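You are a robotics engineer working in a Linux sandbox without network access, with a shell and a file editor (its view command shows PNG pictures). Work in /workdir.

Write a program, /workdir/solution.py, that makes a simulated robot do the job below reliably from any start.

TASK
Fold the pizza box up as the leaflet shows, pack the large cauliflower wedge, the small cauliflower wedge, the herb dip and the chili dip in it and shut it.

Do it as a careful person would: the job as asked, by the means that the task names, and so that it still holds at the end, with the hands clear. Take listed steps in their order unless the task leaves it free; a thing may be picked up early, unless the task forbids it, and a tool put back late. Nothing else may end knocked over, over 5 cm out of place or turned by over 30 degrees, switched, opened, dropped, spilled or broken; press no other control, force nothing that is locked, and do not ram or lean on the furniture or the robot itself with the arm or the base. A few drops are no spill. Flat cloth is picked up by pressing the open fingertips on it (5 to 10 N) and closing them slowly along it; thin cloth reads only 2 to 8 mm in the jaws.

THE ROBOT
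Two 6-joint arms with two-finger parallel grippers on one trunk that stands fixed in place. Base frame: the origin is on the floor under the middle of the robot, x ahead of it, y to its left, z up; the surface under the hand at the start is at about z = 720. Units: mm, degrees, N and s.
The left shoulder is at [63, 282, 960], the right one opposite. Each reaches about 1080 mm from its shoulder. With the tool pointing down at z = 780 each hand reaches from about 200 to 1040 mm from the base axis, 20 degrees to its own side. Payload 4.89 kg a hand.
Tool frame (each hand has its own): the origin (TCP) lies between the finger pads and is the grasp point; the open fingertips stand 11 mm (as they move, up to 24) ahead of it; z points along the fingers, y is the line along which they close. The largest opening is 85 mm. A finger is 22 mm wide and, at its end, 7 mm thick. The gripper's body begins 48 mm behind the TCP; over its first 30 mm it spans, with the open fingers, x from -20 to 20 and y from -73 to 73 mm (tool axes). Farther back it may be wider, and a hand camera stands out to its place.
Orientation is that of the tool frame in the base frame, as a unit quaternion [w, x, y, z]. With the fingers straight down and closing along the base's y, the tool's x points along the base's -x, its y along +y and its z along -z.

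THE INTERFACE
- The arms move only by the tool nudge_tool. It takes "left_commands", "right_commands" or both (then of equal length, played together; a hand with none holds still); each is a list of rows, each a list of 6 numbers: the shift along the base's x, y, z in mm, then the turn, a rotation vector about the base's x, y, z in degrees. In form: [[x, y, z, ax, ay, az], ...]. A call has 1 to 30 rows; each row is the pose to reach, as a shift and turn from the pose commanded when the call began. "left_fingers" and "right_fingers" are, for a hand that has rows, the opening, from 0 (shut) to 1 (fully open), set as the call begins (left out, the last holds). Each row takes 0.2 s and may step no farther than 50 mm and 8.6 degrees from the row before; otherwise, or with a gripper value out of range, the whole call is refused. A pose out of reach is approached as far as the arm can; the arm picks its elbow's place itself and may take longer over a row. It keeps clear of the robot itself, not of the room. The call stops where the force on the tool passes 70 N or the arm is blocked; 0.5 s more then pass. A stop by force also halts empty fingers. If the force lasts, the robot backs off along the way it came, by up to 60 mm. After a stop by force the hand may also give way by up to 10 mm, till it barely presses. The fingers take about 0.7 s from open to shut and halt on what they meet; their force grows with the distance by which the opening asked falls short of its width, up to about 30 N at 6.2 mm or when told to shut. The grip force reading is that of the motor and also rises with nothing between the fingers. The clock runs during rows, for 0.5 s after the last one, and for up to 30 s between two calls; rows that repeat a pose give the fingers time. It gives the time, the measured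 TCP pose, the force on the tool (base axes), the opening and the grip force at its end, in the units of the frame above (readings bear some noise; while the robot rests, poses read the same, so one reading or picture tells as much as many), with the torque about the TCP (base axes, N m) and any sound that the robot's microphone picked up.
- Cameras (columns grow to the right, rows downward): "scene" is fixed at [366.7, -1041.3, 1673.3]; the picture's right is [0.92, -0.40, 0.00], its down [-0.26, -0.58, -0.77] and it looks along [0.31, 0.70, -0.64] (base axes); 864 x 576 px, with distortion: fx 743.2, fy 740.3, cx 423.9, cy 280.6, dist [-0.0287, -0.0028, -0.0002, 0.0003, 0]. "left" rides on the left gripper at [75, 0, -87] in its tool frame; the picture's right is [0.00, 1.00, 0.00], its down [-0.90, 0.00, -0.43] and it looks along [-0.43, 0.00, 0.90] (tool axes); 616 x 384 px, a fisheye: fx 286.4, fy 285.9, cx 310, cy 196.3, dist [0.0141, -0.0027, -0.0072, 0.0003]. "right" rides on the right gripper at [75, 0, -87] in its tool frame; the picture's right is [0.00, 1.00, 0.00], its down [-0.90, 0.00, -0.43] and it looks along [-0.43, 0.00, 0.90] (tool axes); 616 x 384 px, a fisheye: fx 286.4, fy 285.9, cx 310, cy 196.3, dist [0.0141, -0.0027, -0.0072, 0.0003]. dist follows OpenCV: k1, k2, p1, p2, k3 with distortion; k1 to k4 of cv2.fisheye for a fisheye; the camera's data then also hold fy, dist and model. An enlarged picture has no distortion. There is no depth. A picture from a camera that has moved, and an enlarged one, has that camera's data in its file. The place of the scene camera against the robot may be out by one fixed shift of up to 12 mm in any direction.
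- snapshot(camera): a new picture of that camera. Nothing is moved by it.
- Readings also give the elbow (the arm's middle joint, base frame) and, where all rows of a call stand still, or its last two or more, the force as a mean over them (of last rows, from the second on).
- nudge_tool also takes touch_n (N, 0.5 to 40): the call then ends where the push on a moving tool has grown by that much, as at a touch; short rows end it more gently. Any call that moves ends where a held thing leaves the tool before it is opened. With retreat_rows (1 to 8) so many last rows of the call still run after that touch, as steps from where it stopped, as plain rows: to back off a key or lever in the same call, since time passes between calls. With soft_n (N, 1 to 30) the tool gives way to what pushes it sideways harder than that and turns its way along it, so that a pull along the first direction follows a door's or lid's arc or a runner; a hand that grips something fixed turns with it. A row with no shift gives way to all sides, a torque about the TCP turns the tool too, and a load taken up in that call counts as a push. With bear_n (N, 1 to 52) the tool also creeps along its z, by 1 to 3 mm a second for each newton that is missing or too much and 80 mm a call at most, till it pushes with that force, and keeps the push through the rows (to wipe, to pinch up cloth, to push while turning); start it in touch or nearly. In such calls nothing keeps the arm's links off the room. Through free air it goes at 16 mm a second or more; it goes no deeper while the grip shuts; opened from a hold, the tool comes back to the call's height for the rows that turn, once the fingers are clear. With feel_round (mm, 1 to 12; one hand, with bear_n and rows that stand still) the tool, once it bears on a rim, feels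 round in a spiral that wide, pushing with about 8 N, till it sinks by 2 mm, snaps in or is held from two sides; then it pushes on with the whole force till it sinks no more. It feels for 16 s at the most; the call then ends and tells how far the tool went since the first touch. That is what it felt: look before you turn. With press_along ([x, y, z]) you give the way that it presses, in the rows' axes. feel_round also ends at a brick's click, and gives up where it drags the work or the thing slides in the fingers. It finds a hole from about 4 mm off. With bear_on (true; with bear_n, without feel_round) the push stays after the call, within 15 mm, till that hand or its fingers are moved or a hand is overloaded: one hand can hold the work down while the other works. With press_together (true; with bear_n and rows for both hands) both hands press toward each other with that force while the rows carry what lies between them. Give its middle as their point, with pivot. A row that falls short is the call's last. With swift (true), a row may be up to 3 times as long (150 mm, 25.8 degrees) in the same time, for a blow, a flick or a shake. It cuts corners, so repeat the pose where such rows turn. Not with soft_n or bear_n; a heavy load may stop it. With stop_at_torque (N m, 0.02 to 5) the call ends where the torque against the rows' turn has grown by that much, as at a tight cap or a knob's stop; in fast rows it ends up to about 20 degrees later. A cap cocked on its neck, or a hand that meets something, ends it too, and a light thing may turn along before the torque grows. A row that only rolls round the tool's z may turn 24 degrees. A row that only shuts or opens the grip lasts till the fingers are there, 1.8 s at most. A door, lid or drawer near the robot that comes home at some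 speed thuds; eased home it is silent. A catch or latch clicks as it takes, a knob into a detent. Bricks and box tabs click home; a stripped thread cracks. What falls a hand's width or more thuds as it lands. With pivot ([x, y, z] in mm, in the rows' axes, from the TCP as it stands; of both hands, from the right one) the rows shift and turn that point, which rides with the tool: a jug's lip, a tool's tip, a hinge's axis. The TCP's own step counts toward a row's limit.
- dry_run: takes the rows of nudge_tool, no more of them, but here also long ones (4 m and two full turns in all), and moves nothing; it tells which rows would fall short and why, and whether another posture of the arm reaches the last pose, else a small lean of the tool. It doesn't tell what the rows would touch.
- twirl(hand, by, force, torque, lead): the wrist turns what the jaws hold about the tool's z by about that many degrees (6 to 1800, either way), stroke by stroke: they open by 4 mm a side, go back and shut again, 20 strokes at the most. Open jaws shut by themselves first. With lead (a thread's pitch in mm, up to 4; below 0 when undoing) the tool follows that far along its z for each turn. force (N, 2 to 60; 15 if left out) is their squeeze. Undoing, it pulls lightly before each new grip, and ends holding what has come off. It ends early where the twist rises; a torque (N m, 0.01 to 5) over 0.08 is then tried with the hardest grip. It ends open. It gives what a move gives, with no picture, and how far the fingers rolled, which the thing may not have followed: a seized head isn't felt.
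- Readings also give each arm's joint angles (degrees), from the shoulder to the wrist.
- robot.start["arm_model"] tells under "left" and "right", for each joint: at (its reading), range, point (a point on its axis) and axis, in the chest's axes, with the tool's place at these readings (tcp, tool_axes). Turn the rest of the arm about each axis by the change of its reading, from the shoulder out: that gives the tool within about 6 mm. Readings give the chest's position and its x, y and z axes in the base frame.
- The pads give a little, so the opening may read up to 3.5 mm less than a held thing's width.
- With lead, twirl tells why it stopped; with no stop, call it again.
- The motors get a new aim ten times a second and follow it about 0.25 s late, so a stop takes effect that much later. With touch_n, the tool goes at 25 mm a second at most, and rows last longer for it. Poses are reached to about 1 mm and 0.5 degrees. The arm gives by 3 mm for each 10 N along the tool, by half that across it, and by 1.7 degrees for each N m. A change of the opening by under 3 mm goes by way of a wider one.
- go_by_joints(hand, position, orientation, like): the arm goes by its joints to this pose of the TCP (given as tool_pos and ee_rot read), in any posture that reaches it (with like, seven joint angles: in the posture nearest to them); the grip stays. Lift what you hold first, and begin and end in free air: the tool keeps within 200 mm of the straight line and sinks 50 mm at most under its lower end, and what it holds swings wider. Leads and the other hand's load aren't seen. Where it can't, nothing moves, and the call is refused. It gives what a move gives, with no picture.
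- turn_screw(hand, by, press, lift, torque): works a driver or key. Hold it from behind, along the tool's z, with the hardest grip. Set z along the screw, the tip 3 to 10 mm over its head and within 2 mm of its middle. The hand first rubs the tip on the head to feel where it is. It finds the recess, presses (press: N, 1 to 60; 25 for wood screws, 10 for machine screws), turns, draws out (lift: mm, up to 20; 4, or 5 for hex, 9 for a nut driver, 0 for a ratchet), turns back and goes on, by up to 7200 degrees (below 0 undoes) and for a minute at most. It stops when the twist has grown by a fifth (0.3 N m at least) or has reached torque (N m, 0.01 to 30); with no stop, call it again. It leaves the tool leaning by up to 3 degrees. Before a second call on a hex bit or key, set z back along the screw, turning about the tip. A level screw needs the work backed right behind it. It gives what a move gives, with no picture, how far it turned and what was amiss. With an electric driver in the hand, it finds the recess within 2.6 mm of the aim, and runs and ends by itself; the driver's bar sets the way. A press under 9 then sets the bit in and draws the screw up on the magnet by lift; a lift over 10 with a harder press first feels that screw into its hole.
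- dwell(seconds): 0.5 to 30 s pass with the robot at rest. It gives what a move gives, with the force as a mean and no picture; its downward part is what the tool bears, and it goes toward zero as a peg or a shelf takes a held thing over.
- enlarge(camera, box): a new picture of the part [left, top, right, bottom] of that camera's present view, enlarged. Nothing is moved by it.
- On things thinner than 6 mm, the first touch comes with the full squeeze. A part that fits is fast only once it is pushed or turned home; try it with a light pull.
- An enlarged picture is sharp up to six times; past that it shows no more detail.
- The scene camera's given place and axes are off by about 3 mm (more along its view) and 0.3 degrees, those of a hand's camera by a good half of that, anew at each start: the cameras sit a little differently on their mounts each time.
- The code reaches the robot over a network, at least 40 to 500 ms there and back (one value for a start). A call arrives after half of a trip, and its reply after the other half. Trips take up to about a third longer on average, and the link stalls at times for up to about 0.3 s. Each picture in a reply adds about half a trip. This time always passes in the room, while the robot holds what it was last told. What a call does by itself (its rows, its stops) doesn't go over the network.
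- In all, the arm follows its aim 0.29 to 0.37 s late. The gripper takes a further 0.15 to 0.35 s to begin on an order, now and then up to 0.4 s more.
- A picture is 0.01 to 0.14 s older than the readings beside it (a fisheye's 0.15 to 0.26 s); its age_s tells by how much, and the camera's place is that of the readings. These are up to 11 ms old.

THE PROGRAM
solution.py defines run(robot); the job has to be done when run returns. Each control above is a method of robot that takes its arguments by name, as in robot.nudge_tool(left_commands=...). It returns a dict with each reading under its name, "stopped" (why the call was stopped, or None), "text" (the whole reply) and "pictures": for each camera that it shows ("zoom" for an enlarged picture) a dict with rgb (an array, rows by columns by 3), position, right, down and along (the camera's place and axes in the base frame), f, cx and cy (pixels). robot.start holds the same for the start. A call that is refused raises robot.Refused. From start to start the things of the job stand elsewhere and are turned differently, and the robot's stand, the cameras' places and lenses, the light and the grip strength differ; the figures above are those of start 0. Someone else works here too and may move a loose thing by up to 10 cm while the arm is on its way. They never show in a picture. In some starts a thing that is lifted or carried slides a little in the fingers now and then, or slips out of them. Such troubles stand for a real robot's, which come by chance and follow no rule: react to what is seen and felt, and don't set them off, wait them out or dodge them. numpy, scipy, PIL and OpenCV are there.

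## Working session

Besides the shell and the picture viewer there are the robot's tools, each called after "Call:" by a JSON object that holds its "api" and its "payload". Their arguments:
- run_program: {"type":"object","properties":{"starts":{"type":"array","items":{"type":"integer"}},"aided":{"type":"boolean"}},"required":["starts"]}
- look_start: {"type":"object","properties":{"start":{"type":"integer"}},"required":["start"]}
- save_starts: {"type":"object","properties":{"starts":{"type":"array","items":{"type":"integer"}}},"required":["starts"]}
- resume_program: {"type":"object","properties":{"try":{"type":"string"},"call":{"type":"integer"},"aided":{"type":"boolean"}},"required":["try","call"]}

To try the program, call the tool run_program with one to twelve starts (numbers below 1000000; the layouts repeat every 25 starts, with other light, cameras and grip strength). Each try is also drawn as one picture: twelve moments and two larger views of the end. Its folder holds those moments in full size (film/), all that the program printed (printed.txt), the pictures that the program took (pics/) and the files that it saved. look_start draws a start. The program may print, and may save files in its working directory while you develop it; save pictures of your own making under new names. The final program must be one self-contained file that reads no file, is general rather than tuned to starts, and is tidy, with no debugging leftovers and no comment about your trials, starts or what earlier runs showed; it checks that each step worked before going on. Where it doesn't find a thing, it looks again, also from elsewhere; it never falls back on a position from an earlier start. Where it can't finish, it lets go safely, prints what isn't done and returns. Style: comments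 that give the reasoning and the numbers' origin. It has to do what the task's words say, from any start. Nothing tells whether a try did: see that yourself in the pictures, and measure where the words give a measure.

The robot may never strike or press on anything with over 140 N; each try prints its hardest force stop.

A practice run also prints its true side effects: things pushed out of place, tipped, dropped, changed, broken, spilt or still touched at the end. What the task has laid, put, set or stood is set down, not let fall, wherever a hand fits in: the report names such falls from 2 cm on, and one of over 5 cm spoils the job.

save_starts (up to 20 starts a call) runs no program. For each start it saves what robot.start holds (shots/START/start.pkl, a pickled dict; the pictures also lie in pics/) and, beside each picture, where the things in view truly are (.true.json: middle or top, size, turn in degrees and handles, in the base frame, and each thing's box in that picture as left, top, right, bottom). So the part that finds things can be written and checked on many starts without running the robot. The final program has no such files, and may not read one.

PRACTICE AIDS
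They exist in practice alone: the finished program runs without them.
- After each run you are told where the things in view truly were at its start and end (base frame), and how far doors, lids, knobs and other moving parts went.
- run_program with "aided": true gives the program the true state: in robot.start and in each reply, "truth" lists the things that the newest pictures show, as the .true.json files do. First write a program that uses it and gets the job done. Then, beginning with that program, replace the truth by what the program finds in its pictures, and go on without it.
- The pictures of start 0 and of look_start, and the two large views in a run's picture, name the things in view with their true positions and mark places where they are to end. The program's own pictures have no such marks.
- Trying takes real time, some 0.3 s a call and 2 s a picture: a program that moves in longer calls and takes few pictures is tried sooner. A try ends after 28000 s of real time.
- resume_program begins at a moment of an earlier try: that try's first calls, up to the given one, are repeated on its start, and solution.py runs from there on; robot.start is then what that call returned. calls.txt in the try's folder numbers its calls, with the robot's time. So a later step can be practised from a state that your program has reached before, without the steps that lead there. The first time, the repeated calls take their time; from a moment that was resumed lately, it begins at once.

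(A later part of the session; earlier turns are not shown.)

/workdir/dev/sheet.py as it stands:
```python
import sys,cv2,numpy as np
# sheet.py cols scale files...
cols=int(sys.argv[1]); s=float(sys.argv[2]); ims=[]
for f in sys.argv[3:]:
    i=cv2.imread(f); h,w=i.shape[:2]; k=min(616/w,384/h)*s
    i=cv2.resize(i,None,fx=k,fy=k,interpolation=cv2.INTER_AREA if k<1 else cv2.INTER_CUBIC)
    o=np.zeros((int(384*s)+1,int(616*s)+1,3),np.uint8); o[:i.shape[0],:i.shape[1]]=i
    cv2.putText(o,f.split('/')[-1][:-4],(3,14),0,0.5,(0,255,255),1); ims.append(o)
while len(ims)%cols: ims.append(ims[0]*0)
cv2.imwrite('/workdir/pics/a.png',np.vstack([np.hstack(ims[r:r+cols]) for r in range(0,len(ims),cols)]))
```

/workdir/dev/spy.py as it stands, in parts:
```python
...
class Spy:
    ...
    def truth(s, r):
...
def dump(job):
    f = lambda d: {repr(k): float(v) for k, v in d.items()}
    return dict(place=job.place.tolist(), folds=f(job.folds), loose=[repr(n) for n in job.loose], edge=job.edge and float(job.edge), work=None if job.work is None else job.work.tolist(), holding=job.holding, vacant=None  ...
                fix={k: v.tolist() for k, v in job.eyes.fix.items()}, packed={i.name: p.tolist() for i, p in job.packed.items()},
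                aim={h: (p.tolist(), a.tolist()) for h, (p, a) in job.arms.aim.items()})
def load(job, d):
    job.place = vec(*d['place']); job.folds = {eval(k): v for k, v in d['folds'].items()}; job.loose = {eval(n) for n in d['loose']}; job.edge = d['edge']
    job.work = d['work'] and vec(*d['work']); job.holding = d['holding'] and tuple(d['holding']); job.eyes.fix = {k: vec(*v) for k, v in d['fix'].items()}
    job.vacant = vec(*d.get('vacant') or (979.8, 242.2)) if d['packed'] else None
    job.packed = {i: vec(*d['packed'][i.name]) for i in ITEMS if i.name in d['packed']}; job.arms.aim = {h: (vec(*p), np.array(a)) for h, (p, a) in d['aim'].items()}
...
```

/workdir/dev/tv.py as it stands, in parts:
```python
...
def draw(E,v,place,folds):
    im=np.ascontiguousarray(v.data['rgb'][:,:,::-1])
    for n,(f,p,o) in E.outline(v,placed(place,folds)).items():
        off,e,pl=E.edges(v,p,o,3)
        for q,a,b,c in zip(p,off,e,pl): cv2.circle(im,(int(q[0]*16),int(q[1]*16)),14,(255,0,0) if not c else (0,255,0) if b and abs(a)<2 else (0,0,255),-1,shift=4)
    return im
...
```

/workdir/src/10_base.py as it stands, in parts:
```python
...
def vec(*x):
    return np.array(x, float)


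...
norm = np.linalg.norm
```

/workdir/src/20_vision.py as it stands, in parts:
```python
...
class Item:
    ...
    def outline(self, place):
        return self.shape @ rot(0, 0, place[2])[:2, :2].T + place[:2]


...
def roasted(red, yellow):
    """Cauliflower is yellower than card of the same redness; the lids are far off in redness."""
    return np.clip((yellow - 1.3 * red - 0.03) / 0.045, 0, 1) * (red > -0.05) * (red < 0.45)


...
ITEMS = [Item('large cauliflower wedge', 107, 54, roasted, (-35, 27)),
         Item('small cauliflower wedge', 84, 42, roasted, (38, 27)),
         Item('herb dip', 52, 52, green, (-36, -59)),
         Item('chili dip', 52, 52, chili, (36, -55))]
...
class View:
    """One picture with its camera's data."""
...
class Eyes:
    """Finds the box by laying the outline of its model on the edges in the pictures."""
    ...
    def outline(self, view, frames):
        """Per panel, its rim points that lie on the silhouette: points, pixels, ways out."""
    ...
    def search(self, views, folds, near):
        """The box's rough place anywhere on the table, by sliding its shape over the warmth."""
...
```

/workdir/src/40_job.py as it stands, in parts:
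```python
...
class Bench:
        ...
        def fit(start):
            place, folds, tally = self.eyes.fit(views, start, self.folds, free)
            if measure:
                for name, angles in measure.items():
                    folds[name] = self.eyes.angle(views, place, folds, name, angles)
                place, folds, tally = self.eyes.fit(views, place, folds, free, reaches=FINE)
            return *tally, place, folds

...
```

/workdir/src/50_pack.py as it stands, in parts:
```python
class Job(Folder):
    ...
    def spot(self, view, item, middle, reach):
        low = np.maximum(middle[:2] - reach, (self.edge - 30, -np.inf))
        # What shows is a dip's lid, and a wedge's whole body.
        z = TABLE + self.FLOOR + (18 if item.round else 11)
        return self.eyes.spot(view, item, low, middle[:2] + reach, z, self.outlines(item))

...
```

```bash
cd /workdir; ls runs/070_start103/ runs/070_start103/pics | tail -70; cat dev/ti.py | head -60; cat dev/verify.sh
```

```text
043_right.json
043_right.png
052_right.json
052_right.png
064_right.json
064_right.png
086_right.json
086_right.png
106_right.json
106_right.png
118_left.json
118_left.png
135_left.json
135_left.png
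150_left.json
150_left.png
184_left.json
184_left.png
185_right.json
185_right.png
191_right.json
191_right.png
207_right.json
207_right.png
218_right.json
218_right.png
237_right.json
237_right.png
246_right.json
246_right.png
263_right.json
263_right.png
270_right.json
270_right.png
277_left.json
277_left.png
279_left.json
279_left.png
282_left.json
282_left.png
284_left.json
284_left.png
286_left.json
286_left.png
289_left.json
289_left.png
292_left.json
292_left.png
294_left.json
294_left.png
297_left.json
297_left.png
299_left.json
299_left.png
301_left.json
301_left.png
304_left.json
304_left.png
306_left.json
306_left.png
309_left.json
309_left.png
312_left.json
312_left.png
314_left.json
314_left.png
316_left.json
316_left.png
319_left.json
319_left.png
from tv import *
E=Eyes()
def test(v,T,low,high):
    o=''; oth=[]
    for it in ITEMS:
        t0=time.time(); p=E.spot(v,it,vec(*low),high,742 if it.round else 735,oth); t=T[it.name]
        if p is not None: oth.append(it.outline(p))
        o+=' | none' if p is None else f" | {p[:2]-t['centre'][:2]}"+('' if it.round else f" {(p[2]-t['yaw']+180)%360-180:.0f}")
    return o+f' {time.time()-t0:.2f}s'
for k in range(12):
    s=pickle.load(open(f'/workdir/shots/{k}/start.pkl','rb')); print(k,test(View('left',s['pictures']['left']),lay.truth(k),(520,-300),(1150,560)))
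T=lay.truth(8)
for f in ('306','308','311','313','318','320'):
    print(f,test(View('left',cam.load(f'/workdir/runs/045_start8/pics/{f}_left.png')),T,(520,-300),(1150,560)),test(View('left',cam.load(f'/workdir/runs/045_start8/pics/{f}_left.png')),T,(730,250),(1020,460)))
#!/bin/bash
# verify.sh RUN start... : last open-box picture, last hand picture and end frame of each try
run=$1; shift; files=""
for s in "$@"; do d=runs/${run}_start$s
 files="$files $(ls $d/pics/*left.png | tail -2 | head -1) $(ls $d/pics/*left.png | tail -1) $(ls $d/film/*.png | tail -1)"
done
python3 dev/sheet.py 3 0.8 $files
```

```bash
cd /workdir; cat dev/tv.py | head -30; cat dev/cam.py | head -40; cat dev/lay.py | head; cat runs/070_start103/pics/279_left.json; cat runs/070_start103/printed.txt; python3 dev/sheet.py 2 1.2 runs/070_start103/pics/{277,279,282,284}_left.png
```

```text
import pickle,sys,time,json
exec(open('/workdir/src/10_base.py').read()+open('/workdir/src/20_vision.py').read())
sys.path.insert(0,'/workdir/dev'); import lay, cam
np.set_printoptions(precision=1,suppress=True,linewidth=200)
def draw(E,v,place,folds):
    im=np.ascontiguousarray(v.data['rgb'][:,:,::-1])
    for n,(f,p,o) in E.outline(v,placed(place,folds)).items():
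        off,e,pl=E.edges(v,p,o,3)
        for q,a,b,c in zip(p,off,e,pl): cv2.circle(im,(int(q[0]*16),int(q[1]*16)),14,(255,0,0) if not c else (0,255,0) if b and abs(a)<2 else (0,0,255),-1,shift=4)
    return im
if __name__=='__main__':
  ims=[]
  for k in range(12):
    s=pickle.load(open(f'/workdir/shots/{k}/start.pkl','rb')); b=lay.truth(k)['pizza box']; T=vec(*b['centre'][:2],b['yaw']%360-180)
    E=Eyes(); V=[View(n,s['pictures'][n]) for n in (RIGHT,LEFT)]
    t=time.time(); p=E.search(V,{},vec(750,-50,0)); t1=time.time()-t
    out=f'{k} coarse {p-T}'
    for v in V:
        q,_,ta=E.fit([v],p,{}); out+=f' | {v.name} {q-T} {sum(ta.values())}'
    t=time.time(); q,_,ta=E.fit(V,p,{},cameras=(LEFT,RIGHT)); print(out,'| both',q-T,sum(ta.values()),f'{t1:.1f}s {time.time()-t:.1f}s')
    ims.append(draw(E,V[0],q,{}))
  cv2.imwrite('/workdir/pics/a.png',np.vstack([np.hstack(ims[r*2:r*2+2]) for r in range(3)]))
import numpy as np, cv2, json
def load(png):
    c=json.load(open(png[:-4]+'.json')); c['rgb']=cv2.imread(png)[:,:,::-1].copy(); return c
def project(c,P):
    P=np.asarray(P,float); d=P-np.array(c['position'])
    x=d@np.array(c['right']); y=d@np.array(c['down']); z=d@np.array(c['along'])
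    f=c['f']; fy=c.get('fy',f); m=c.get('model'); k=c.get('dist')
    if m=='fisheye':
        r=np.hypot(x,y)+1e-9; th=np.arctan2(r,z); t2=th*th
        td=th*(1+t2*(k[0]+t2*(k[1]+t2*(k[2]+t2*k[3]))))
        a=x/r*td; b=y/r*td
    else:
        a=x/z; b=y/z
        if k is not None:
            r2=a*a+b*b; s=1+r2*(k[0]+r2*(k[1]+r2*k[4]))
            a,b=a*s+2*k[2]*a*b+k[3]*(r2+2*a*a), b*s+k[2]*(r2+2*b*b)+2*k[3]*a*b
    return np.stack([c['cx']+f*a,c['cy']+fy*b],-1)
def ortho(c,o,yaw,ur,vr,z,s):
    # picture: columns along v, rows along u
    u=np.arange(ur[0],ur[1],1/s); v=np.arange(vr[0],vr[1],1/s)
    V,U=np.meshgrid(v,u); a=np.radians(yaw)
    P=np.stack([o[0]+U*np.cos(a)-V*np.sin(a),o[1]+U*np.sin(a)+V*np.cos(a),U*0+z],-1)
    p=project(c,P).astype(np.float32)
    return cv2.remap(c['rgb'],p[...,0],p[...,1],cv2.INTER_CUBIC)
import json,glob,numpy as np
E=[528,585,545,585,595,595,592,632,632,597,597,587]
def truth(k):
    T={}
    for f in glob.glob(f'/workdir/shots/{k}/pics/*.true.json'):
        for t in json.load(open(f))['things']: T[t['name']]=t
    return T
def corners(t):
    a=np.radians(t['yaw']); R=np.array([[np.cos(a),-np.sin(a)],[np.sin(a),np.cos(a)]]); s=np.array(t['size'][:2])/2
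    return np.array([t['centre'][:2]+R@(s*[i,j]) for i in(-1,1) for j in(-1,1)])
{"position": [831.0, 366.3, 1057.9], "right": [1.0, 0.0007, -0.0008], "down": [0.001, -0.9022, 0.4314], "along": [-0.0005, -0.4314, -0.9022], "f": 286.4, "cx": 310.0, "cy": 196.3, "fy": 285.9, "dist": [0.0141, -0.0027, -0.0072, 0.0003], "model": "fisheye", "age_s": 0.205}Could not pack the large cauliflower wedge: it has been moved.
Could not pack the large cauliflower wedge: it has been moved.
Could not pack the large cauliflower wedge: it has been moved.
Could not pack the large cauliflower wedge: it has been moved.
Could not pack the large cauliflower wedge: it has been moved.
Could not pack the large cauliflower wedge: it has been moved.
Not done: pack the large cauliflower wedge; pack the small cauliflower wedge; pack the herb dip; pack the chili dip; shut the box.
```

View /workdir/pics/a.png

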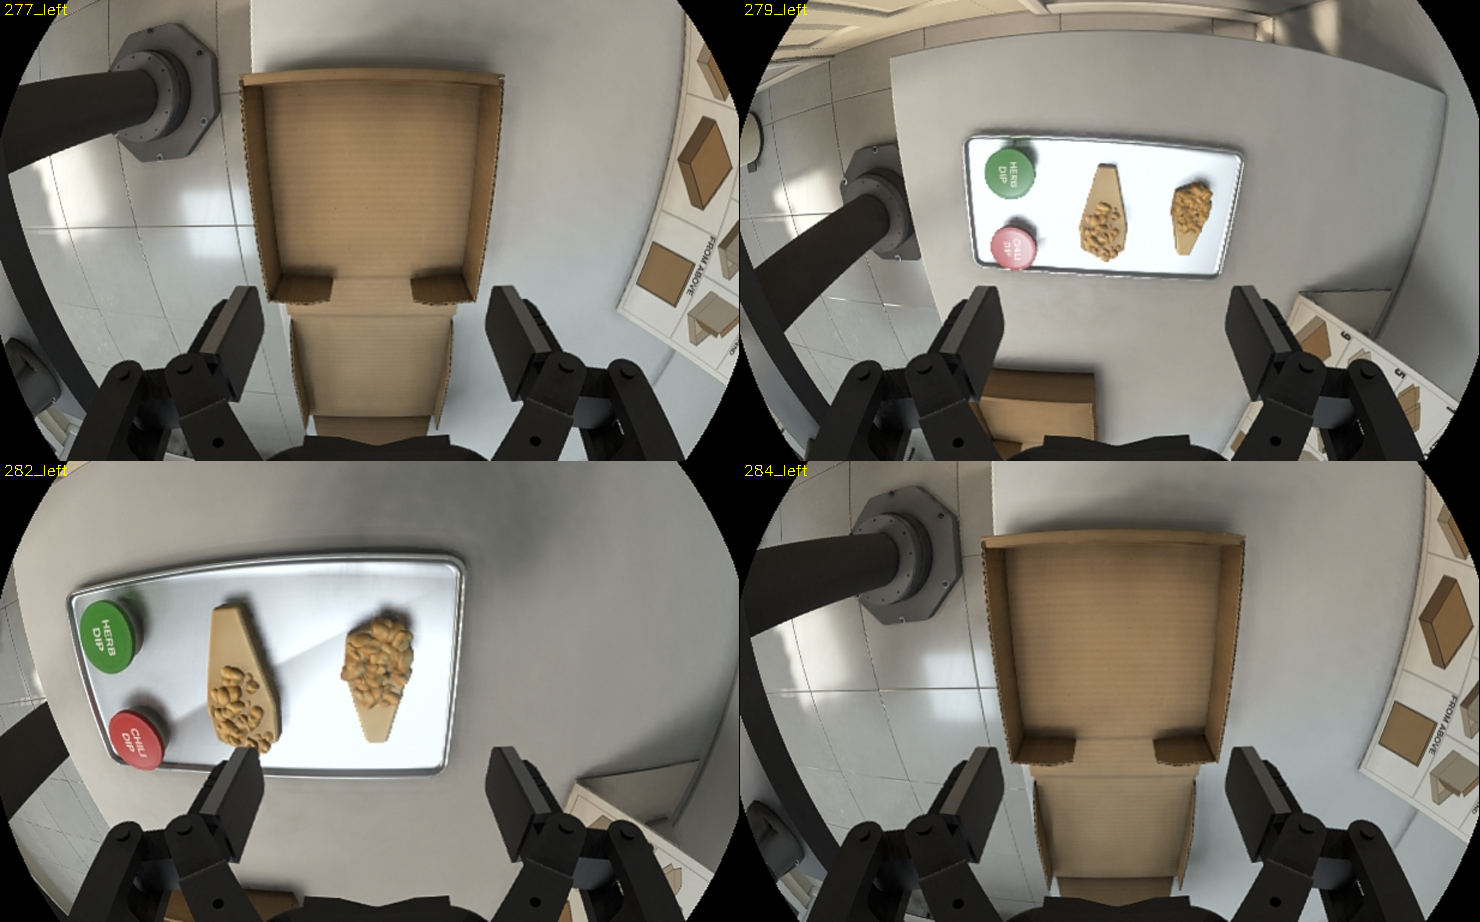

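```bash
cd /workdir; cat > dev/tc2.py <<'E'
from tv import *
import sys
def maps(f):
    v=View('left',cam.load(f))
    seen=v.logs[v.lit>0]
    logs=v.logs-np.median(seen-seen[:,1:2],0)-np.median(seen[:,1])
    red,yel=logs[...,0]-logs[...,1],logs[...,1]-logs[...,2]
    return v,logs,red,yel
if __name__=='__main__':
    ims=[]
    for f in sys.argv[1:]:
        v,logs,red,yel=maps(f)
        c=roasted(red,yel)*np.clip((logs.max(-1)+0.7)/0.3,0,1)
        ims.append(np.hstack([v.data['rgb'][:,:,::-1],np.repeat((c*255).astype(np.uint8)[...,None],3,-1)]))
    cv2.imwrite('/workdir/pics/a.png',np.vstack(ims))
E
cd dev; python3 tc2.py ../runs/070_start103/pics/{277,279,282}_left.png; python3 - <<'E'
from tc2 import *
for f,pts in (('279',{'Lstem':(305,150),'Lhead':(303,195),'Sstem':(372,203),'Shead':(377,170),'box':(260,330),'table':(300,80)}),('282',{'Lstem':(195,140),'Lhead':(200,205),'Sstem':(315,220),'Shead':(315,165),'table':(450,150)}),('277',{'base':(310,150),'lid':(310,300),'table':(480,150)})):
    v,logs,red,yel=maps(f'../runs/070_start103/pics/{f}_left.png')
    for n,(x,y) in pts.items():
        s=np.s_[y-3:y+4,x-3:x+4]; r,ye=red[s].mean(),yel[s].mean(); print(f,n,v.rgb[s].mean((0,1)),f'red {r:.3f} yel {ye:.3f} d {ye-1.3*r:.3f}')
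E
```

```text
279 Lstem [192.8 170.7 133. ] red 0.100 yel 0.182 d 0.052
279 Lhead [158.7 128.5  88.7] red 0.184 yel 0.294 d 0.055
279 Sstem [193.4 170.5 126.3] red 0.104 yel 0.229 d 0.095
279 Shead [172.8 135.2  84.4] red 0.216 yel 0.385 d 0.103
279 box [77.8 61.6 40.6] red 0.194 yel 0.304 d 0.052
279 table [165.  161.1 150.7] red 0.006 yel 0.009 d 0.001
282 Lstem [186.4 161.7 118.7] red 0.126 yel 0.241 d 0.078
282 Lhead [144.5 115.8  73.5] red 0.204 yel 0.387 d 0.122
282 Sstem [196.4 177.1 138.6] red 0.088 yel 0.182 d 0.067
282 Shead [180.  143.3  91.7] red 0.208 yel 0.368 d 0.098
282 table [149.3 147.1 139.4] red 0.003 yel -0.000 d -0.005
277 base [163.6 133.3  97. ] red 0.168 yel 0.231 d 0.012
277 lid [146.9 129.  100. ] red 0.098 yel 0.171 d 0.044
277 table [176.2 174.1 165.4] red -0.014 yel -0.018 d 0.001
```

View /workdir/pics/a.png

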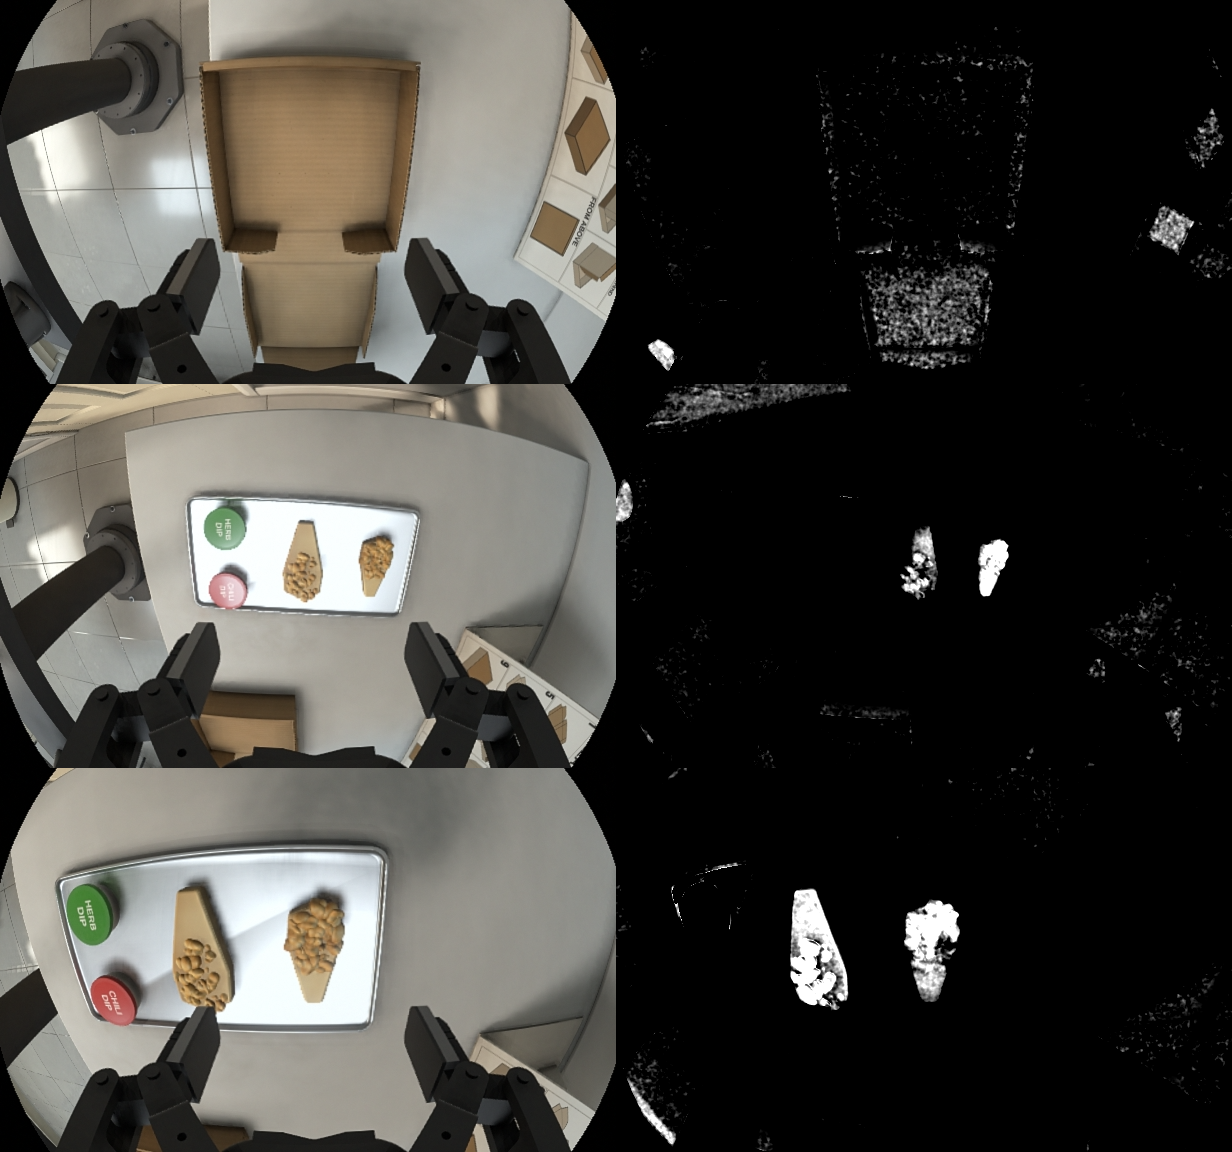

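```bash
cd /workdir
cat > dev/ds.py <<'E'
import glob,json,re,os,pickle,numpy as np
out=[]
for d in sorted(glob.glob('/workdir/runs/*')):
    n=int(os.path.basename(d)[:3]); s=int(d.split('start')[1])
    if n<48: continue
    seq=[]
    for f in sorted(glob.glob(d+'/pics/*_left.json')):
        c=json.load(open(f)); p=np.array(c['position']); seq.append((f[:-5]+'.png',p,np.array(c['right'])))
    sv=[i for i,(f,p,r) in enumerate(seq) if p[2]>1040 and p[1]>300 and abs(r[0])>0.9 and p[2]<1075]
    if not sv: continue
    out.append((d,s,seq,sv)); print(os.path.basename(d),[ (os.path.basename(seq[i][0])[:3]) for i in sv], [int(p[2]) for f,p,r in seq[sv[0]:sv[0]+10]])
pickle.dump(out,open('/workdir/dev/ds.pkl','wb'))
E
python3 dev/ds.py
```

```text
048_start8 ['261', '278', '295', '312', '317', '322', '327', '332', '338'] [1055, 925, 1040, 1057, 926, 1042, 1058, 929, 1040, 1058]
049_start8 ['313'] [1058, 931, 1043, 1041]
050_start0 ['289', '307', '324', '341', '351'] [1057, 926, 1042, 1055, 919, 1042, 1059, 929, 1043, 1057]
050_start1 ['288', '306', '323', '329', '334', '351'] [1056, 924, 1039, 1055, 926, 1042, 1058, 933, 1058, 928]
050_start2 ['280', '298', '316', '333'] [1059, 923, 1038, 1058, 927, 1040, 1055, 929, 1040, 1057]
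050_start3 ['273', '291', '309', '326'] [1052, 921, 1041, 1056, 926, 1042, 1057, 931, 1041, 1056]
052_start10 ['283', '301', '318', '335'] [1054, 923, 1042, 1056, 923, 1043, 1056, 931, 1041, 1054]
052_start11 ['258', '276', '293', '302', '319'] [1057, 925, 1042, 1056, 926, 1042, 1055, 929, 1057, 931]
052_start3 ['263', '281', '299', '316'] [1056, 925, 1042, 1058, 927, 1042, 1056, 931, 1041, 1057]
052_start4 ['292', '310', '328', '339', '356'] [1055, 925, 1039, 1058, 925, 1041, 1058, 929, 1055, 928]
052_start5 ['269', '279', '290', '301', '319', '337', '353'] [1055, 925, 1055, 922, 1057, 926, 1057, 927, 1041, 1056]
052_start6 ['265', '283', '301', '318'] [1059, 923, 1041, 1058, 928, 1040, 1056, 929, 1043, 1055]
052_start9 ['265', '283', '301', '318'] [1057, 926, 1042, 1058, 926, 1042, 1055, 930, 1042, 1057]
053_start25 ['282', '302', '321', '340'] [1058, 924, 861, 1040, 1057, 918, 855, 1042, 1056, 931]
053_start26 ['265', '285', '304', '323'] [1058, 923, 862, 1041, 1057, 927, 863, 1043, 1058, 929]
053_start27 ['283', '304', '324', '343'] [1055, 924, 863, 1041, 1057, 927, 863, 1042, 1058, 930]
053_start28 ['257', '277', '297', '316'] [1057, 925, 861, 1042, 1057, 926, 863, 1042, 1057, 929]
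053_start29 ['283', '302', '322', '341'] [1057, 927, 860, 1039, 1055, 927, 864, 1042, 1057, 931]
053_start30 ['291', '311', '331', '350'] [1060, 925, 860, 1043, 1057, 927, 864, 1041, 1054, 929]
053_start7 ['259', '279', '298', '317'] [1054, 924, 862, 1041, 1057, 925, 863, 1043, 1055, 929]
053_start8 ['261', '280', '300', '319'] [1056, 925, 861, 1042, 1056, 925, 862, 1041, 1057, 931]
059_start30 ['294', '310', '329', '347', '361', '374', '378', '396', '400', '421', '425', '445', '463', '467', '476', '480', '488', '492', '500', '505', '513', '517'] [1060, 925, 860, 1057, 923, 862, 1040, 1059, 928, 863]
060_start31 ['258', '281', '304', '326'] [1056, 925, 860, 1041, 1041, 1057, 925, 864, 1042, 1042]
060_start32 ['260', '283', '306', '328'] [1054, 926, 861, 1042, 1042, 1057, 926, 861, 1041, 1041]
060_start33 ['263', '286', '309', '332'] [1057, 926, 861, 1042, 1042, 1056, 928, 862, 1040, 1041]
060_start34 ['280', '303', '326', '348'] [1058, 927, 860, 1041, 1042, 1057, 928, 863, 1041, 1041]
060_start35 ['283', '306', '329', '351'] [1057, 925, 860, 1042, 1042, 1056, 925, 862, 1042, 1042]
060_start36 ['370', '393', '416', '438'] [1057, 925, 861, 1042, 1042, 1056, 926, 862, 1042, 1042]
060_start50 ['272', '295', '318', '340'] [1056, 924, 861, 1042, 1042, 1058, 919, 855, 1041, 1041]
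060_start52 ['267', '290', '313', '335'] [1055, 925, 861, 1039, 1040, 1061, 923, 862, 1041, 1041]
060_start53 ['267', '290', '312', '334'] [1057, 924, 860, 1040, 1040, 1057, 929, 863, 1042, 1041]
064_start12 ['268', '291', '313', '335'] [1056, 924, 862, 1041, 1041, 1056, 927, 863, 1041, 1042]
064_start13 ['282', '305', '328', '350'] [1057, 924, 860, 1043, 1042, 1059, 920, 856, 1042, 1042]
064_start14 ['280', '303', '326', '348', '361'] [1056, 925, 861, 1042, 1042, 1055, 927, 863, 1042, 1042]
064_start15 ['327', '350', '372', '394'] [1054, 920, 857, 1042, 1042, 1056, 926, 864, 1042, 1042]
064_start16 ['275', '299', '321', '343'] [1057, 925, 859, 1044, 1043, 1055, 925, 861, 1040, 1041]
064_start17 ['285', '308', '330', '344', '366'] [1061, 927, 860, 1044, 1043, 1055, 928, 863, 1042, 1042]
064_start18 ['266', '289', '313', '335'] [1055, 925, 862, 1043, 1041, 1054, 925, 862, 1042, 1042]
065_start20 ['259', '282', '304', '327'] [1057, 925, 862, 1042, 1042, 1055, 926, 862, 1043, 1042]
065_start21 ['294', '317', '340', '362'] [1058, 926, 859, 1042, 1042, 1057, 927, 862, 1041, 1041]
065_start22 ['271', '294', '317', '339'] [1055, 926, 861, 1044, 1043, 1056, 927, 863, 1041, 1041]
065_start23 ['268', '291', '315', '337'] [1056, 924, 860, 1042, 1042, 1057, 927, 863, 1043, 1043]
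065_start24 ['301', '324', '347', '369'] [1056, 924, 860, 1041, 1041, 1057, 926, 863, 1042, 1042]
067_start19 ['280', '303', '319', '335', '352', '367', '376'] [1057, 925, 861, 1042, 1042, 1055, 929, 865, 1041, 1057]
067_start44 ['281', '303', '318', '334', '351', '359', '374'] [1056, 925, 863, 1040, 1041, 1058, 929, 864, 1040, 1057]
069_start19 ['304', '316'] [1056, 879, 1055, 926, 863, 1042]
070_start100 ['288', '312', '323', '346', '368'] [1056, 925, 860, 1041, 1041, 1056, 895, 1056, 927, 862]
070_start101 ['260', '283', '306', '328'] [1055, 926, 860, 1041, 1041, 1058, 926, 863, 1042, 1042]
070_start102 ['285', '308', '330', '352'] [1056, 926, 861, 1041, 1042, 1057, 926, 863, 1040, 1040]
070_start103 ['279', '286', '294', '301', '309', '316'] [1057, 924, 1041, 1055, 926, 1040, 1058, 923, 1043, 1056]
070_start104 ['290', '313', '336', '358'] [1056, 926, 861, 1041, 1041, 1057, 926, 865, 1042, 1041]
070_start105 ['280', '303', '327', '340', '362'] [1055, 924, 859, 1038, 1040, 1058, 928, 864, 1044, 1042]
070_start106 ['272', '295', '318', '340'] [1055, 923, 860, 1043, 1043, 1056, 923, 861, 1044, 1043]
070_start107 ['276', '299', '322', '344', '348'] [1057, 925, 859, 1044, 1041, 1055, 928, 863, 1044, 1043]
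070_start108 ['276', '299', '321', '343'] [1054, 923, 862, 1040, 1041, 1057, 928, 862, 1044, 1043]
070_start113 ['298', '321', '343', '365'] [1055, 923, 861, 1041, 1042, 1057, 922, 857, 1041, 1041]
070_start117 ['270', '293', '305', '328', '350'] [1055, 926, 861, 1042, 1043, 1056, 894, 1055, 926, 862]
070_start119 ['273', '295', '307', '329', '351'] [1058, 925, 862, 1044, 1042, 1054, 878, 1054, 927, 865]
```

```bash
cd /workdir/dev; nproc; cat > tw.py <<'E'
from tv import *
import os
from multiprocessing import Pool
cv2.setNumThreads(1)
D=pickle.load(open('ds.pkl','rb'))
L,S=ITEMS[:2]
def strict(r,y): return roasted(r,y)
def len1(r,y): return np.clip((y-0.06)/0.08,0,1)*(r>-0.05)*(r<0.45)*(y>0.8*r)
def len2(r,y): return np.clip((y-0.04)/0.06,0,1)*(r>-0.05)*(r<0.45)*(y>0.8*r)
def len3(r,y): return np.clip((y-0.9*r-0.02)/0.05,0,1)*(r>-0.05)*(r<0.45)
def mix(r,y): return 0.5*(strict(r,y)+len1(r,y))
V={'strict':strict,'len1':len1,'len2':len2,'len3':len3,'mix':mix}
CARD_=[np.array([[560,-700],[830,-700],[830,50],[560,50]],float)]
def one(a):
    d,s,seq,sv=a; T=lay.truth(s%25); E=Eyes(); res={}
    if int(os.path.basename(d)[:3])==69 or d.endswith('049_start8'): return None
    def err(it,p):
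        if p is None: return None
        t=T[it.name]; return np.r_[p[:2]-t['centre'][:2],(p[2]-t['yaw']+180)%360-180]
    v=View('left',cam.load(seq[sv[0]][0])); mid=v.position[:2]-(0,75)
    for n,fn in V.items():
        L.colour=S.colour=fn; L.least=S.least=0.1; tot=[]
        for order in ((L,S),(S,L)):
            f={}; sc={}
            for it in order:
                p,q=E.spot(v,it,np.maximum(mid-(320,240),(560,-1e4)),mid+(320,240),735,CARD_+[o.outline(pp) for o,pp in f.items() if pp is not None]); f[it]=p; sc[it]=q
            tot.append((sum(sc.values()),f,sc))
        best=max(tot,key=lambda t:t[0])
        # score of the swapped reading
        sw=0
        for it,o in ((L,S),(S,L)):
            c=np.array(T[o.name]['centre'][:2]); sw+=E.spot(v,it,c-75,c+75,735,[it.outline(np.r_[T[it.name]['centre'][:2],T[it.name]['yaw']])])[1]
        close=[]
        for i in (1,2):
            f,p,r=seq[sv[0]+i]
            if p[2]<940:
                c=np.array(T[L.name]['centre'][:2]); w=View('left',cam.load(f))
                pp,q=E.spot(w,L,c-90,c+90,735,[S.outline(np.r_[T[S.name]['centre'][:2],T[S.name]['yaw']])]); close.append((err(L,pp),q))
        res[n]=dict(eL=err(L,best[1][L]),eS=err(S,best[1][S]),sL=best[2][L],sS=best[2][S],sw=sw,close=close)
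    return os.path.basename(d),res
if __name__=='__main__':
    R=[r for r in Pool(4).map(one,D) if r]
    pickle.dump(R,open('tw.pkl','wb'))
    for n in V:
        bad=[k for k,r in R if any(r[n][e] is None or norm(r[n][e][:2])>12 or abs(r[n][e][2])>15 for e in('eL','eS'))]
        ok=[r[n] for k,r in R if k not in bad]
        m=np.array([r['sL']+r['sS']-r['sw'] for r in ok])
        np.set_printoptions(precision=2)
        print(n,'bad',bad,'\n  margin min/10%/med',np.percentile(m,[0,10,50]),'score L',np.percentile([r['sL'] for r in ok],[0,10,50]),'S',np.percentile([r['sS'] for r in ok],[0,10,50]))
        for e in('eL','eS'): a=np.array([r[e] for r in ok]); print('  ',e,a.mean(0),a.std(0),abs(a).max(0))
        for i in(0,1):
            c=[(k,r[n]['close'][i]) for k,r in R if len(r[n]['close'])>i and 'start103' not in k]
            a=np.array([x[0] for k,x in c if x[0] is not None and norm(x[0][:2])<12]); print('   close',i,len(a),len(c),a.mean(0),a.std(0),abs(a).max(0),np.percentile([x[1] for k,x in c],[0,10,50]))
E
time python3 tw.py
```

```text
2
strict bad [] 
  margin min/10%/med [0.16 0.21 0.44] score L [0.34 0.62 0.82] S [0.64 0.74 0.84]
   eL [-0.6   0.37  0.03] [1.78 2.24 2.41] [6.53 6.15 7.  ]
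   eS [-0.66  1.05 -1.3 ] [1.98 1.81 2.1 ] [7.73 4.95 7.  ]
   close 0 55 55 [-0.02 -0.45  0.39] [1.38 1.74 1.5 ] [5. 5. 3.] [0.66 0.79 0.84]
   close 1 43 43 [ 0.12 -0.95  0.4 ] [1.17 1.84 1.27] [2. 5. 3.] [0.66 0.78 0.82]
len1 bad ['067_start19'] 
  margin min/10%/med [0.19 0.35 0.52] score L [0.84 0.86 0.89] S [0.71 0.77 0.89]
   eL [-0.59 -0.06  0.21] [1.74 1.83 1.49] [6.53 4.66 3.5 ]
   eS [-0.87  1.13 -0.92] [2.05 2.41 1.79] [7.73 4.95 6.  ]
   close 0 55 55 [-0.27 -0.69  0.02] [1.26 1.88 0.91] [5. 4. 3.] [0.88 0.9  0.91]
   close 1 43 43 [-0.12 -1.67  0.31] [1.19 1.76 0.72] [3. 5. 2.] [0.86 0.87 0.89]
len2 bad ['050_start0', '067_start19'] 
  margin min/10%/med [0.16 0.32 0.54] score L [0.85 0.88 0.9 ] S [0.69 0.75 0.9 ]
   eL [-0.75 -0.02  0.11] [1.67 1.88 1.13] [6.53 4.24 2.5 ]
   eS [-0.9   0.91 -1.25] [1.84 2.38 1.94] [7.73 6.33 7.5 ]
   close 0 55 55 [-0.25 -0.64  0.1 ] [1.19 1.87 0.63] [4. 4. 2.] [0.89 0.91 0.92]
   close 1 43 43 [-0.28 -1.93  0.35] [1.15 1.58 0.69] [3. 5. 2.] [0.85 0.87 0.9 ]
len3 bad ['067_start19'] 
  margin min/10%/med [0.25 0.36 0.5 ] score L [0.82 0.84 0.88] S [0.75 0.78 0.88]
   eL [-0.45  0.02  0.12] [1.73 1.81 1.59] [6.53 4.24 4.  ]
   eS [-0.66  1.13 -1.02] [1.99 2.28 1.78] [7.73 4.95 6.  ]
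   close 0 55 55 [-0.16 -0.6   0.1 ] [1.28 1.69 0.87] [5. 4. 3.] [0.88 0.89 0.91]
   close 1 43 43 [-0.07 -1.53  0.34] [1.11 1.81 0.72] [2. 5. 2.] [0.86 0.87 0.89]
mix bad [] 
  margin min/10%/med [0.3  0.39 0.45] score L [0.59 0.74 0.86] S [0.73 0.78 0.86]
   eL [-0.59  0.07  0.19] [1.76 1.89 1.68] [6.53 4.66 4.  ]
   eS [-0.76  1.32 -0.78] [1.94 2.19 1.74] [7.73 4.95 6.  ]
   close 0 55 55 [-0.2  -0.67  0.15] [1.26 1.75 1.12] [5. 4. 3.] [0.78 0.84 0.88]
   close 1 43 43 [-0.05 -1.4   0.14] [1.08 1.64 0.93] [2. 4. 3.] [0.78 0.83 0.86]
real	2m0.780s
user	3m56.187s
sys	0m2.878s
```

```bash
cd /workdir/dev; cat > tb.py <<'E'
from tv import *
import os,glob
from multiprocessing import Pool
cv2.setNumThreads(1)
D=pickle.load(open('ds.pkl','rb'))
L,S,H,C=ITEMS
def one(a):
    d,s,seq,sv=a; E=Eyes()
    if int(os.path.basename(d)[:3])<53 or 'start103' in d or '069' in d or '067' in d or '059' in d: return None
    # last look_in picture
    c=[(f,p) for f,p,r in seq[sv[-1]:] if 1030<p[2]<1050 and abs(r[0])>0.9]
    f,p=c[0]; v=View('left',cam.load(f)); mid=p[:2]-(0,95); o=[]; out=[]
    for it in ITEMS:
        it.least=0.02
        c=mid+it.slot
        q,sc=E.spot(v,it,c-60,c+60,742 if it.round else 735,o); o.append(it.outline(q)); out.append((sc,*(q[:2]-c)))
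    return os.path.basename(d),f,np.array(out)
if __name__=='__main__':
    R=[r for r in Pool(2).map(one,D) if r]
    np.set_printoptions(precision=2)
    a=np.array([r[2] for r in R]); print(np.percentile(a[...,0],[0,5,10,50],axis=0))
    for k,f,o in sorted(R,key=lambda r:r[2][:2,0].min())[:8]: print(k,f[-12:],o[:,0])
    for k,f,o in sorted(R,key=lambda r:r[2][2:,0].min())[:4]: print(k,f[-12:],o[:,0])
E
time python3 tb.py; cd ..; ls runs/070_start119/pics | head -20; head -30 runs/070_start119/calls.txt | cut -c1-150
```

```text
[[0.7  0.56 0.85 0.87]
 [0.75 0.65 0.86 0.87]
 [0.78 0.67 0.87 0.88]
 [0.87 0.82 0.9  0.91]]
053_start29 358_left.png [0.7  0.56 0.87 0.89]
060_start52 353_left.png [0.71 0.64 0.85 0.88]
070_start101 346_left.png [0.75 0.65 0.89 0.92]
064_start15 412_left.png [0.76 0.67 0.88 0.91]
065_start20 344_left.png [0.79 0.67 0.88 0.92]
070_start102 370_left.png [0.78 0.7  0.87 0.89]
060_start53 352_left.png [0.79 0.72 0.91 0.94]
060_start32 346_left.png [0.83 0.75 0.87 0.9 ]
060_start52 353_left.png [0.71 0.64 0.85 0.88]
053_start28 333_left.png [0.82 0.75 0.85 0.87]
053_start29 358_left.png [0.7  0.56 0.87 0.89]
053_start25 357_left.png [0.83 0.76 0.87 0.89]
000_left.json
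000_left.png
000_right.json
000_right.png
000_scene.json
000_scene.png
008_right.json
008_right.png
010_right.json
010_right.png
013_right.json
013_right.png
019_left.json
019_left.png
020_right.json
020_right.png
031_left.json
031_left.png
032_right.json
032_right.png
1 3.8 s nudge_tool
2 5.7 s nudge_tool
3 10.1 s nudge_tool
4 11.1 s nudge_tool
5 13.2 s nudge_tool
6 13.2 s snapshot
7 14.9 s nudge_tool
8 15.0 s snapshot
9 16.7 s nudge_tool
10 16.8 s snapshot
11 19.1 s nudge_tool
12 20.8 s nudge_tool
13 21.7 s nudge_tool
14 24.0 s nudge_tool
15 24.0 s snapshot
16 24.1 s snapshot
17 29.1 s nudge_tool
18 30.6 s nudge_tool
19 32.2 s nudge_tool
20 33.5 s nudge_tool
21 36.8 s nudge_tool
22 37.9 s nudge_tool
23 39.0 s nudge_tool
24 40.9 s nudge_tool
25 41.0 s snapshot
26 41.1 s snapshot
27 42.8 s nudge_tool
28 42.9 s snapshot
29 43.0 s snapshot
30 46.9 s nudge_tool
real	0m8.871s
user	0m14.667s
sys	0m0.798s
```

```bash
cd /workdir/dev; cat > t119.py <<'E'
from tv import *
b=lay.truth(19)['pizza box']; T=vec(*b['centre'][:2],b['yaw']%360-180); print(T)
E=Eyes(); ims=[]
for f in ('000_right','000_left','008_right','010_right','013_right','020_right'):
    v=View(f[4:],cam.load(f'/workdir/runs/070_start119/pics/{f}.png'))
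    p=E.search([v],{},T); q,_,ta=E.fit([v],p,{}); q2,_,tb=E.fit([v],T,{})
    print(f,v.position,'search',p-T,'fit',q-T,ta,'from true',q2-T,tb)
    ims.append(draw(E,v,q2,{}))
cv2.imwrite('/workdir/pics/a.png',np.vstack([np.hstack(ims[r*2:r*2+2]) for r in range(3)]))
E
python3 t119.py; sed -n 260,300p ../src/40_job.py
```

```text
[814. -38.  -6.]
000_right [ 478.3  -92.1 1041.5] search [-4. -2.  0.] fit [-1.7  2.7 -0.5] [142 201] from true [-1.7  2.7 -0.5] [142 201]
000_left [ 494.   414.8 1122.3] search [ 1. -2.  0.] fit [ 0.5 -0.4 -0.4] [238 244] from true [ 0.5 -0.4 -0.4] [238 244]
008_right [ 671.2 -179.8 1040.7] search [ 1. -2.  0.] fit [ 3.9 -1.7 -0.5] [122 317] from true [ 3.9 -1.7 -0.5] [122 317]
010_right [ 644.3 -175.9 1109.8] search [ 1. -2.  0.] fit [ 2.5 -1.3 -0.5] [152 317] from true [ 2.5 -1.2 -0.5] [151 316]
013_right [ 565.8 -170.2 1151.3] search [-4. -2.  0.] fit [ 1.  -0.9 -0.5] [149 300] from true [ 1.1 -0.8 -0.5] [149 300]
020_right [ 670.3 -182.5 1041.6] search [ 1. -2.  0.] fit [ 3.7 -1.1 -0.5] [120 317] from true [ 3.7 -1.1 -0.5] [120 317]
            self.look(RIGHT)
        self.settle(5)
        # A camera's error on its mount turns with the hand and the blank does not, so pictures
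        # with the hands turned two ways tell the one from the other.
        views = self.look(LEFT, RIGHT, v={RIGHT: -290}, yaws=ACROSS)
        before = self.place
        views += self.look(LEFT, RIGHT)
        if norm(self.place - before) > 12:
            raise Trouble('the blank was moved')
        self.place, _, _ = self.eyes.fit(views, self.place, {}, cameras=(LEFT, RIGHT), reaches=FINE)

    def lift_edge(self, hand, pose, way, edge, length, push):
        """Peel a flat panel off the table: press a pad on its edge and swing it up by friction.

        pose(a, z) has the pad at a along `way`; the edge lies at a = edge, `length` from its
        crease, and is pushed with `push` newtons."""
        for _ in range(3):
            self.over(hand, pose(edge + 7, 10), OPEN)
            self.feel(hand, (0, 0, -18), 2)
            self.go(hand, self.shifted(hand, *-7 * way, -1))
            for _ in range(12):
                self.go(hand, self.shifted(hand, *-1.5 * way, 0), rest=2)
                if self.force(hand)[:2] @ way > push:
                    break
            else:
                raise Trouble('no edge was felt where the panel should end')
            # The arc is quick and spirals in a little, else the edge creeps off the pad.
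            lead = ((self.arms.aim[hand][0] - pose(0, 0)[0]) @ self.axes())[:2] @ way
            arc = [pose(lead - length * (1 - cos(t)) - 0.75 * t / 8, length * sin(t) - 1)
                   for t in range(8, 41, 8)]
            # A box that skids jolts the holding hand, so after a jolt the arc is taken slower.
            step, self.arms.jolted = 3 if self.arms.jolted else 9, False
            self.go(hand, *arc, step=step, rest=6)
            # A panel that has come along still pushes on the pad.
            if norm(self.force(hand)) > 4:
                return
            self.go(hand, pose(edge + 10, 40))
        raise Trouble('a panel slips off the finger')

    def bend(self, name, last, seconds=6):
        """Fold a side, a wing or the flap to `last` degrees with the right hand's outer pad."""
```

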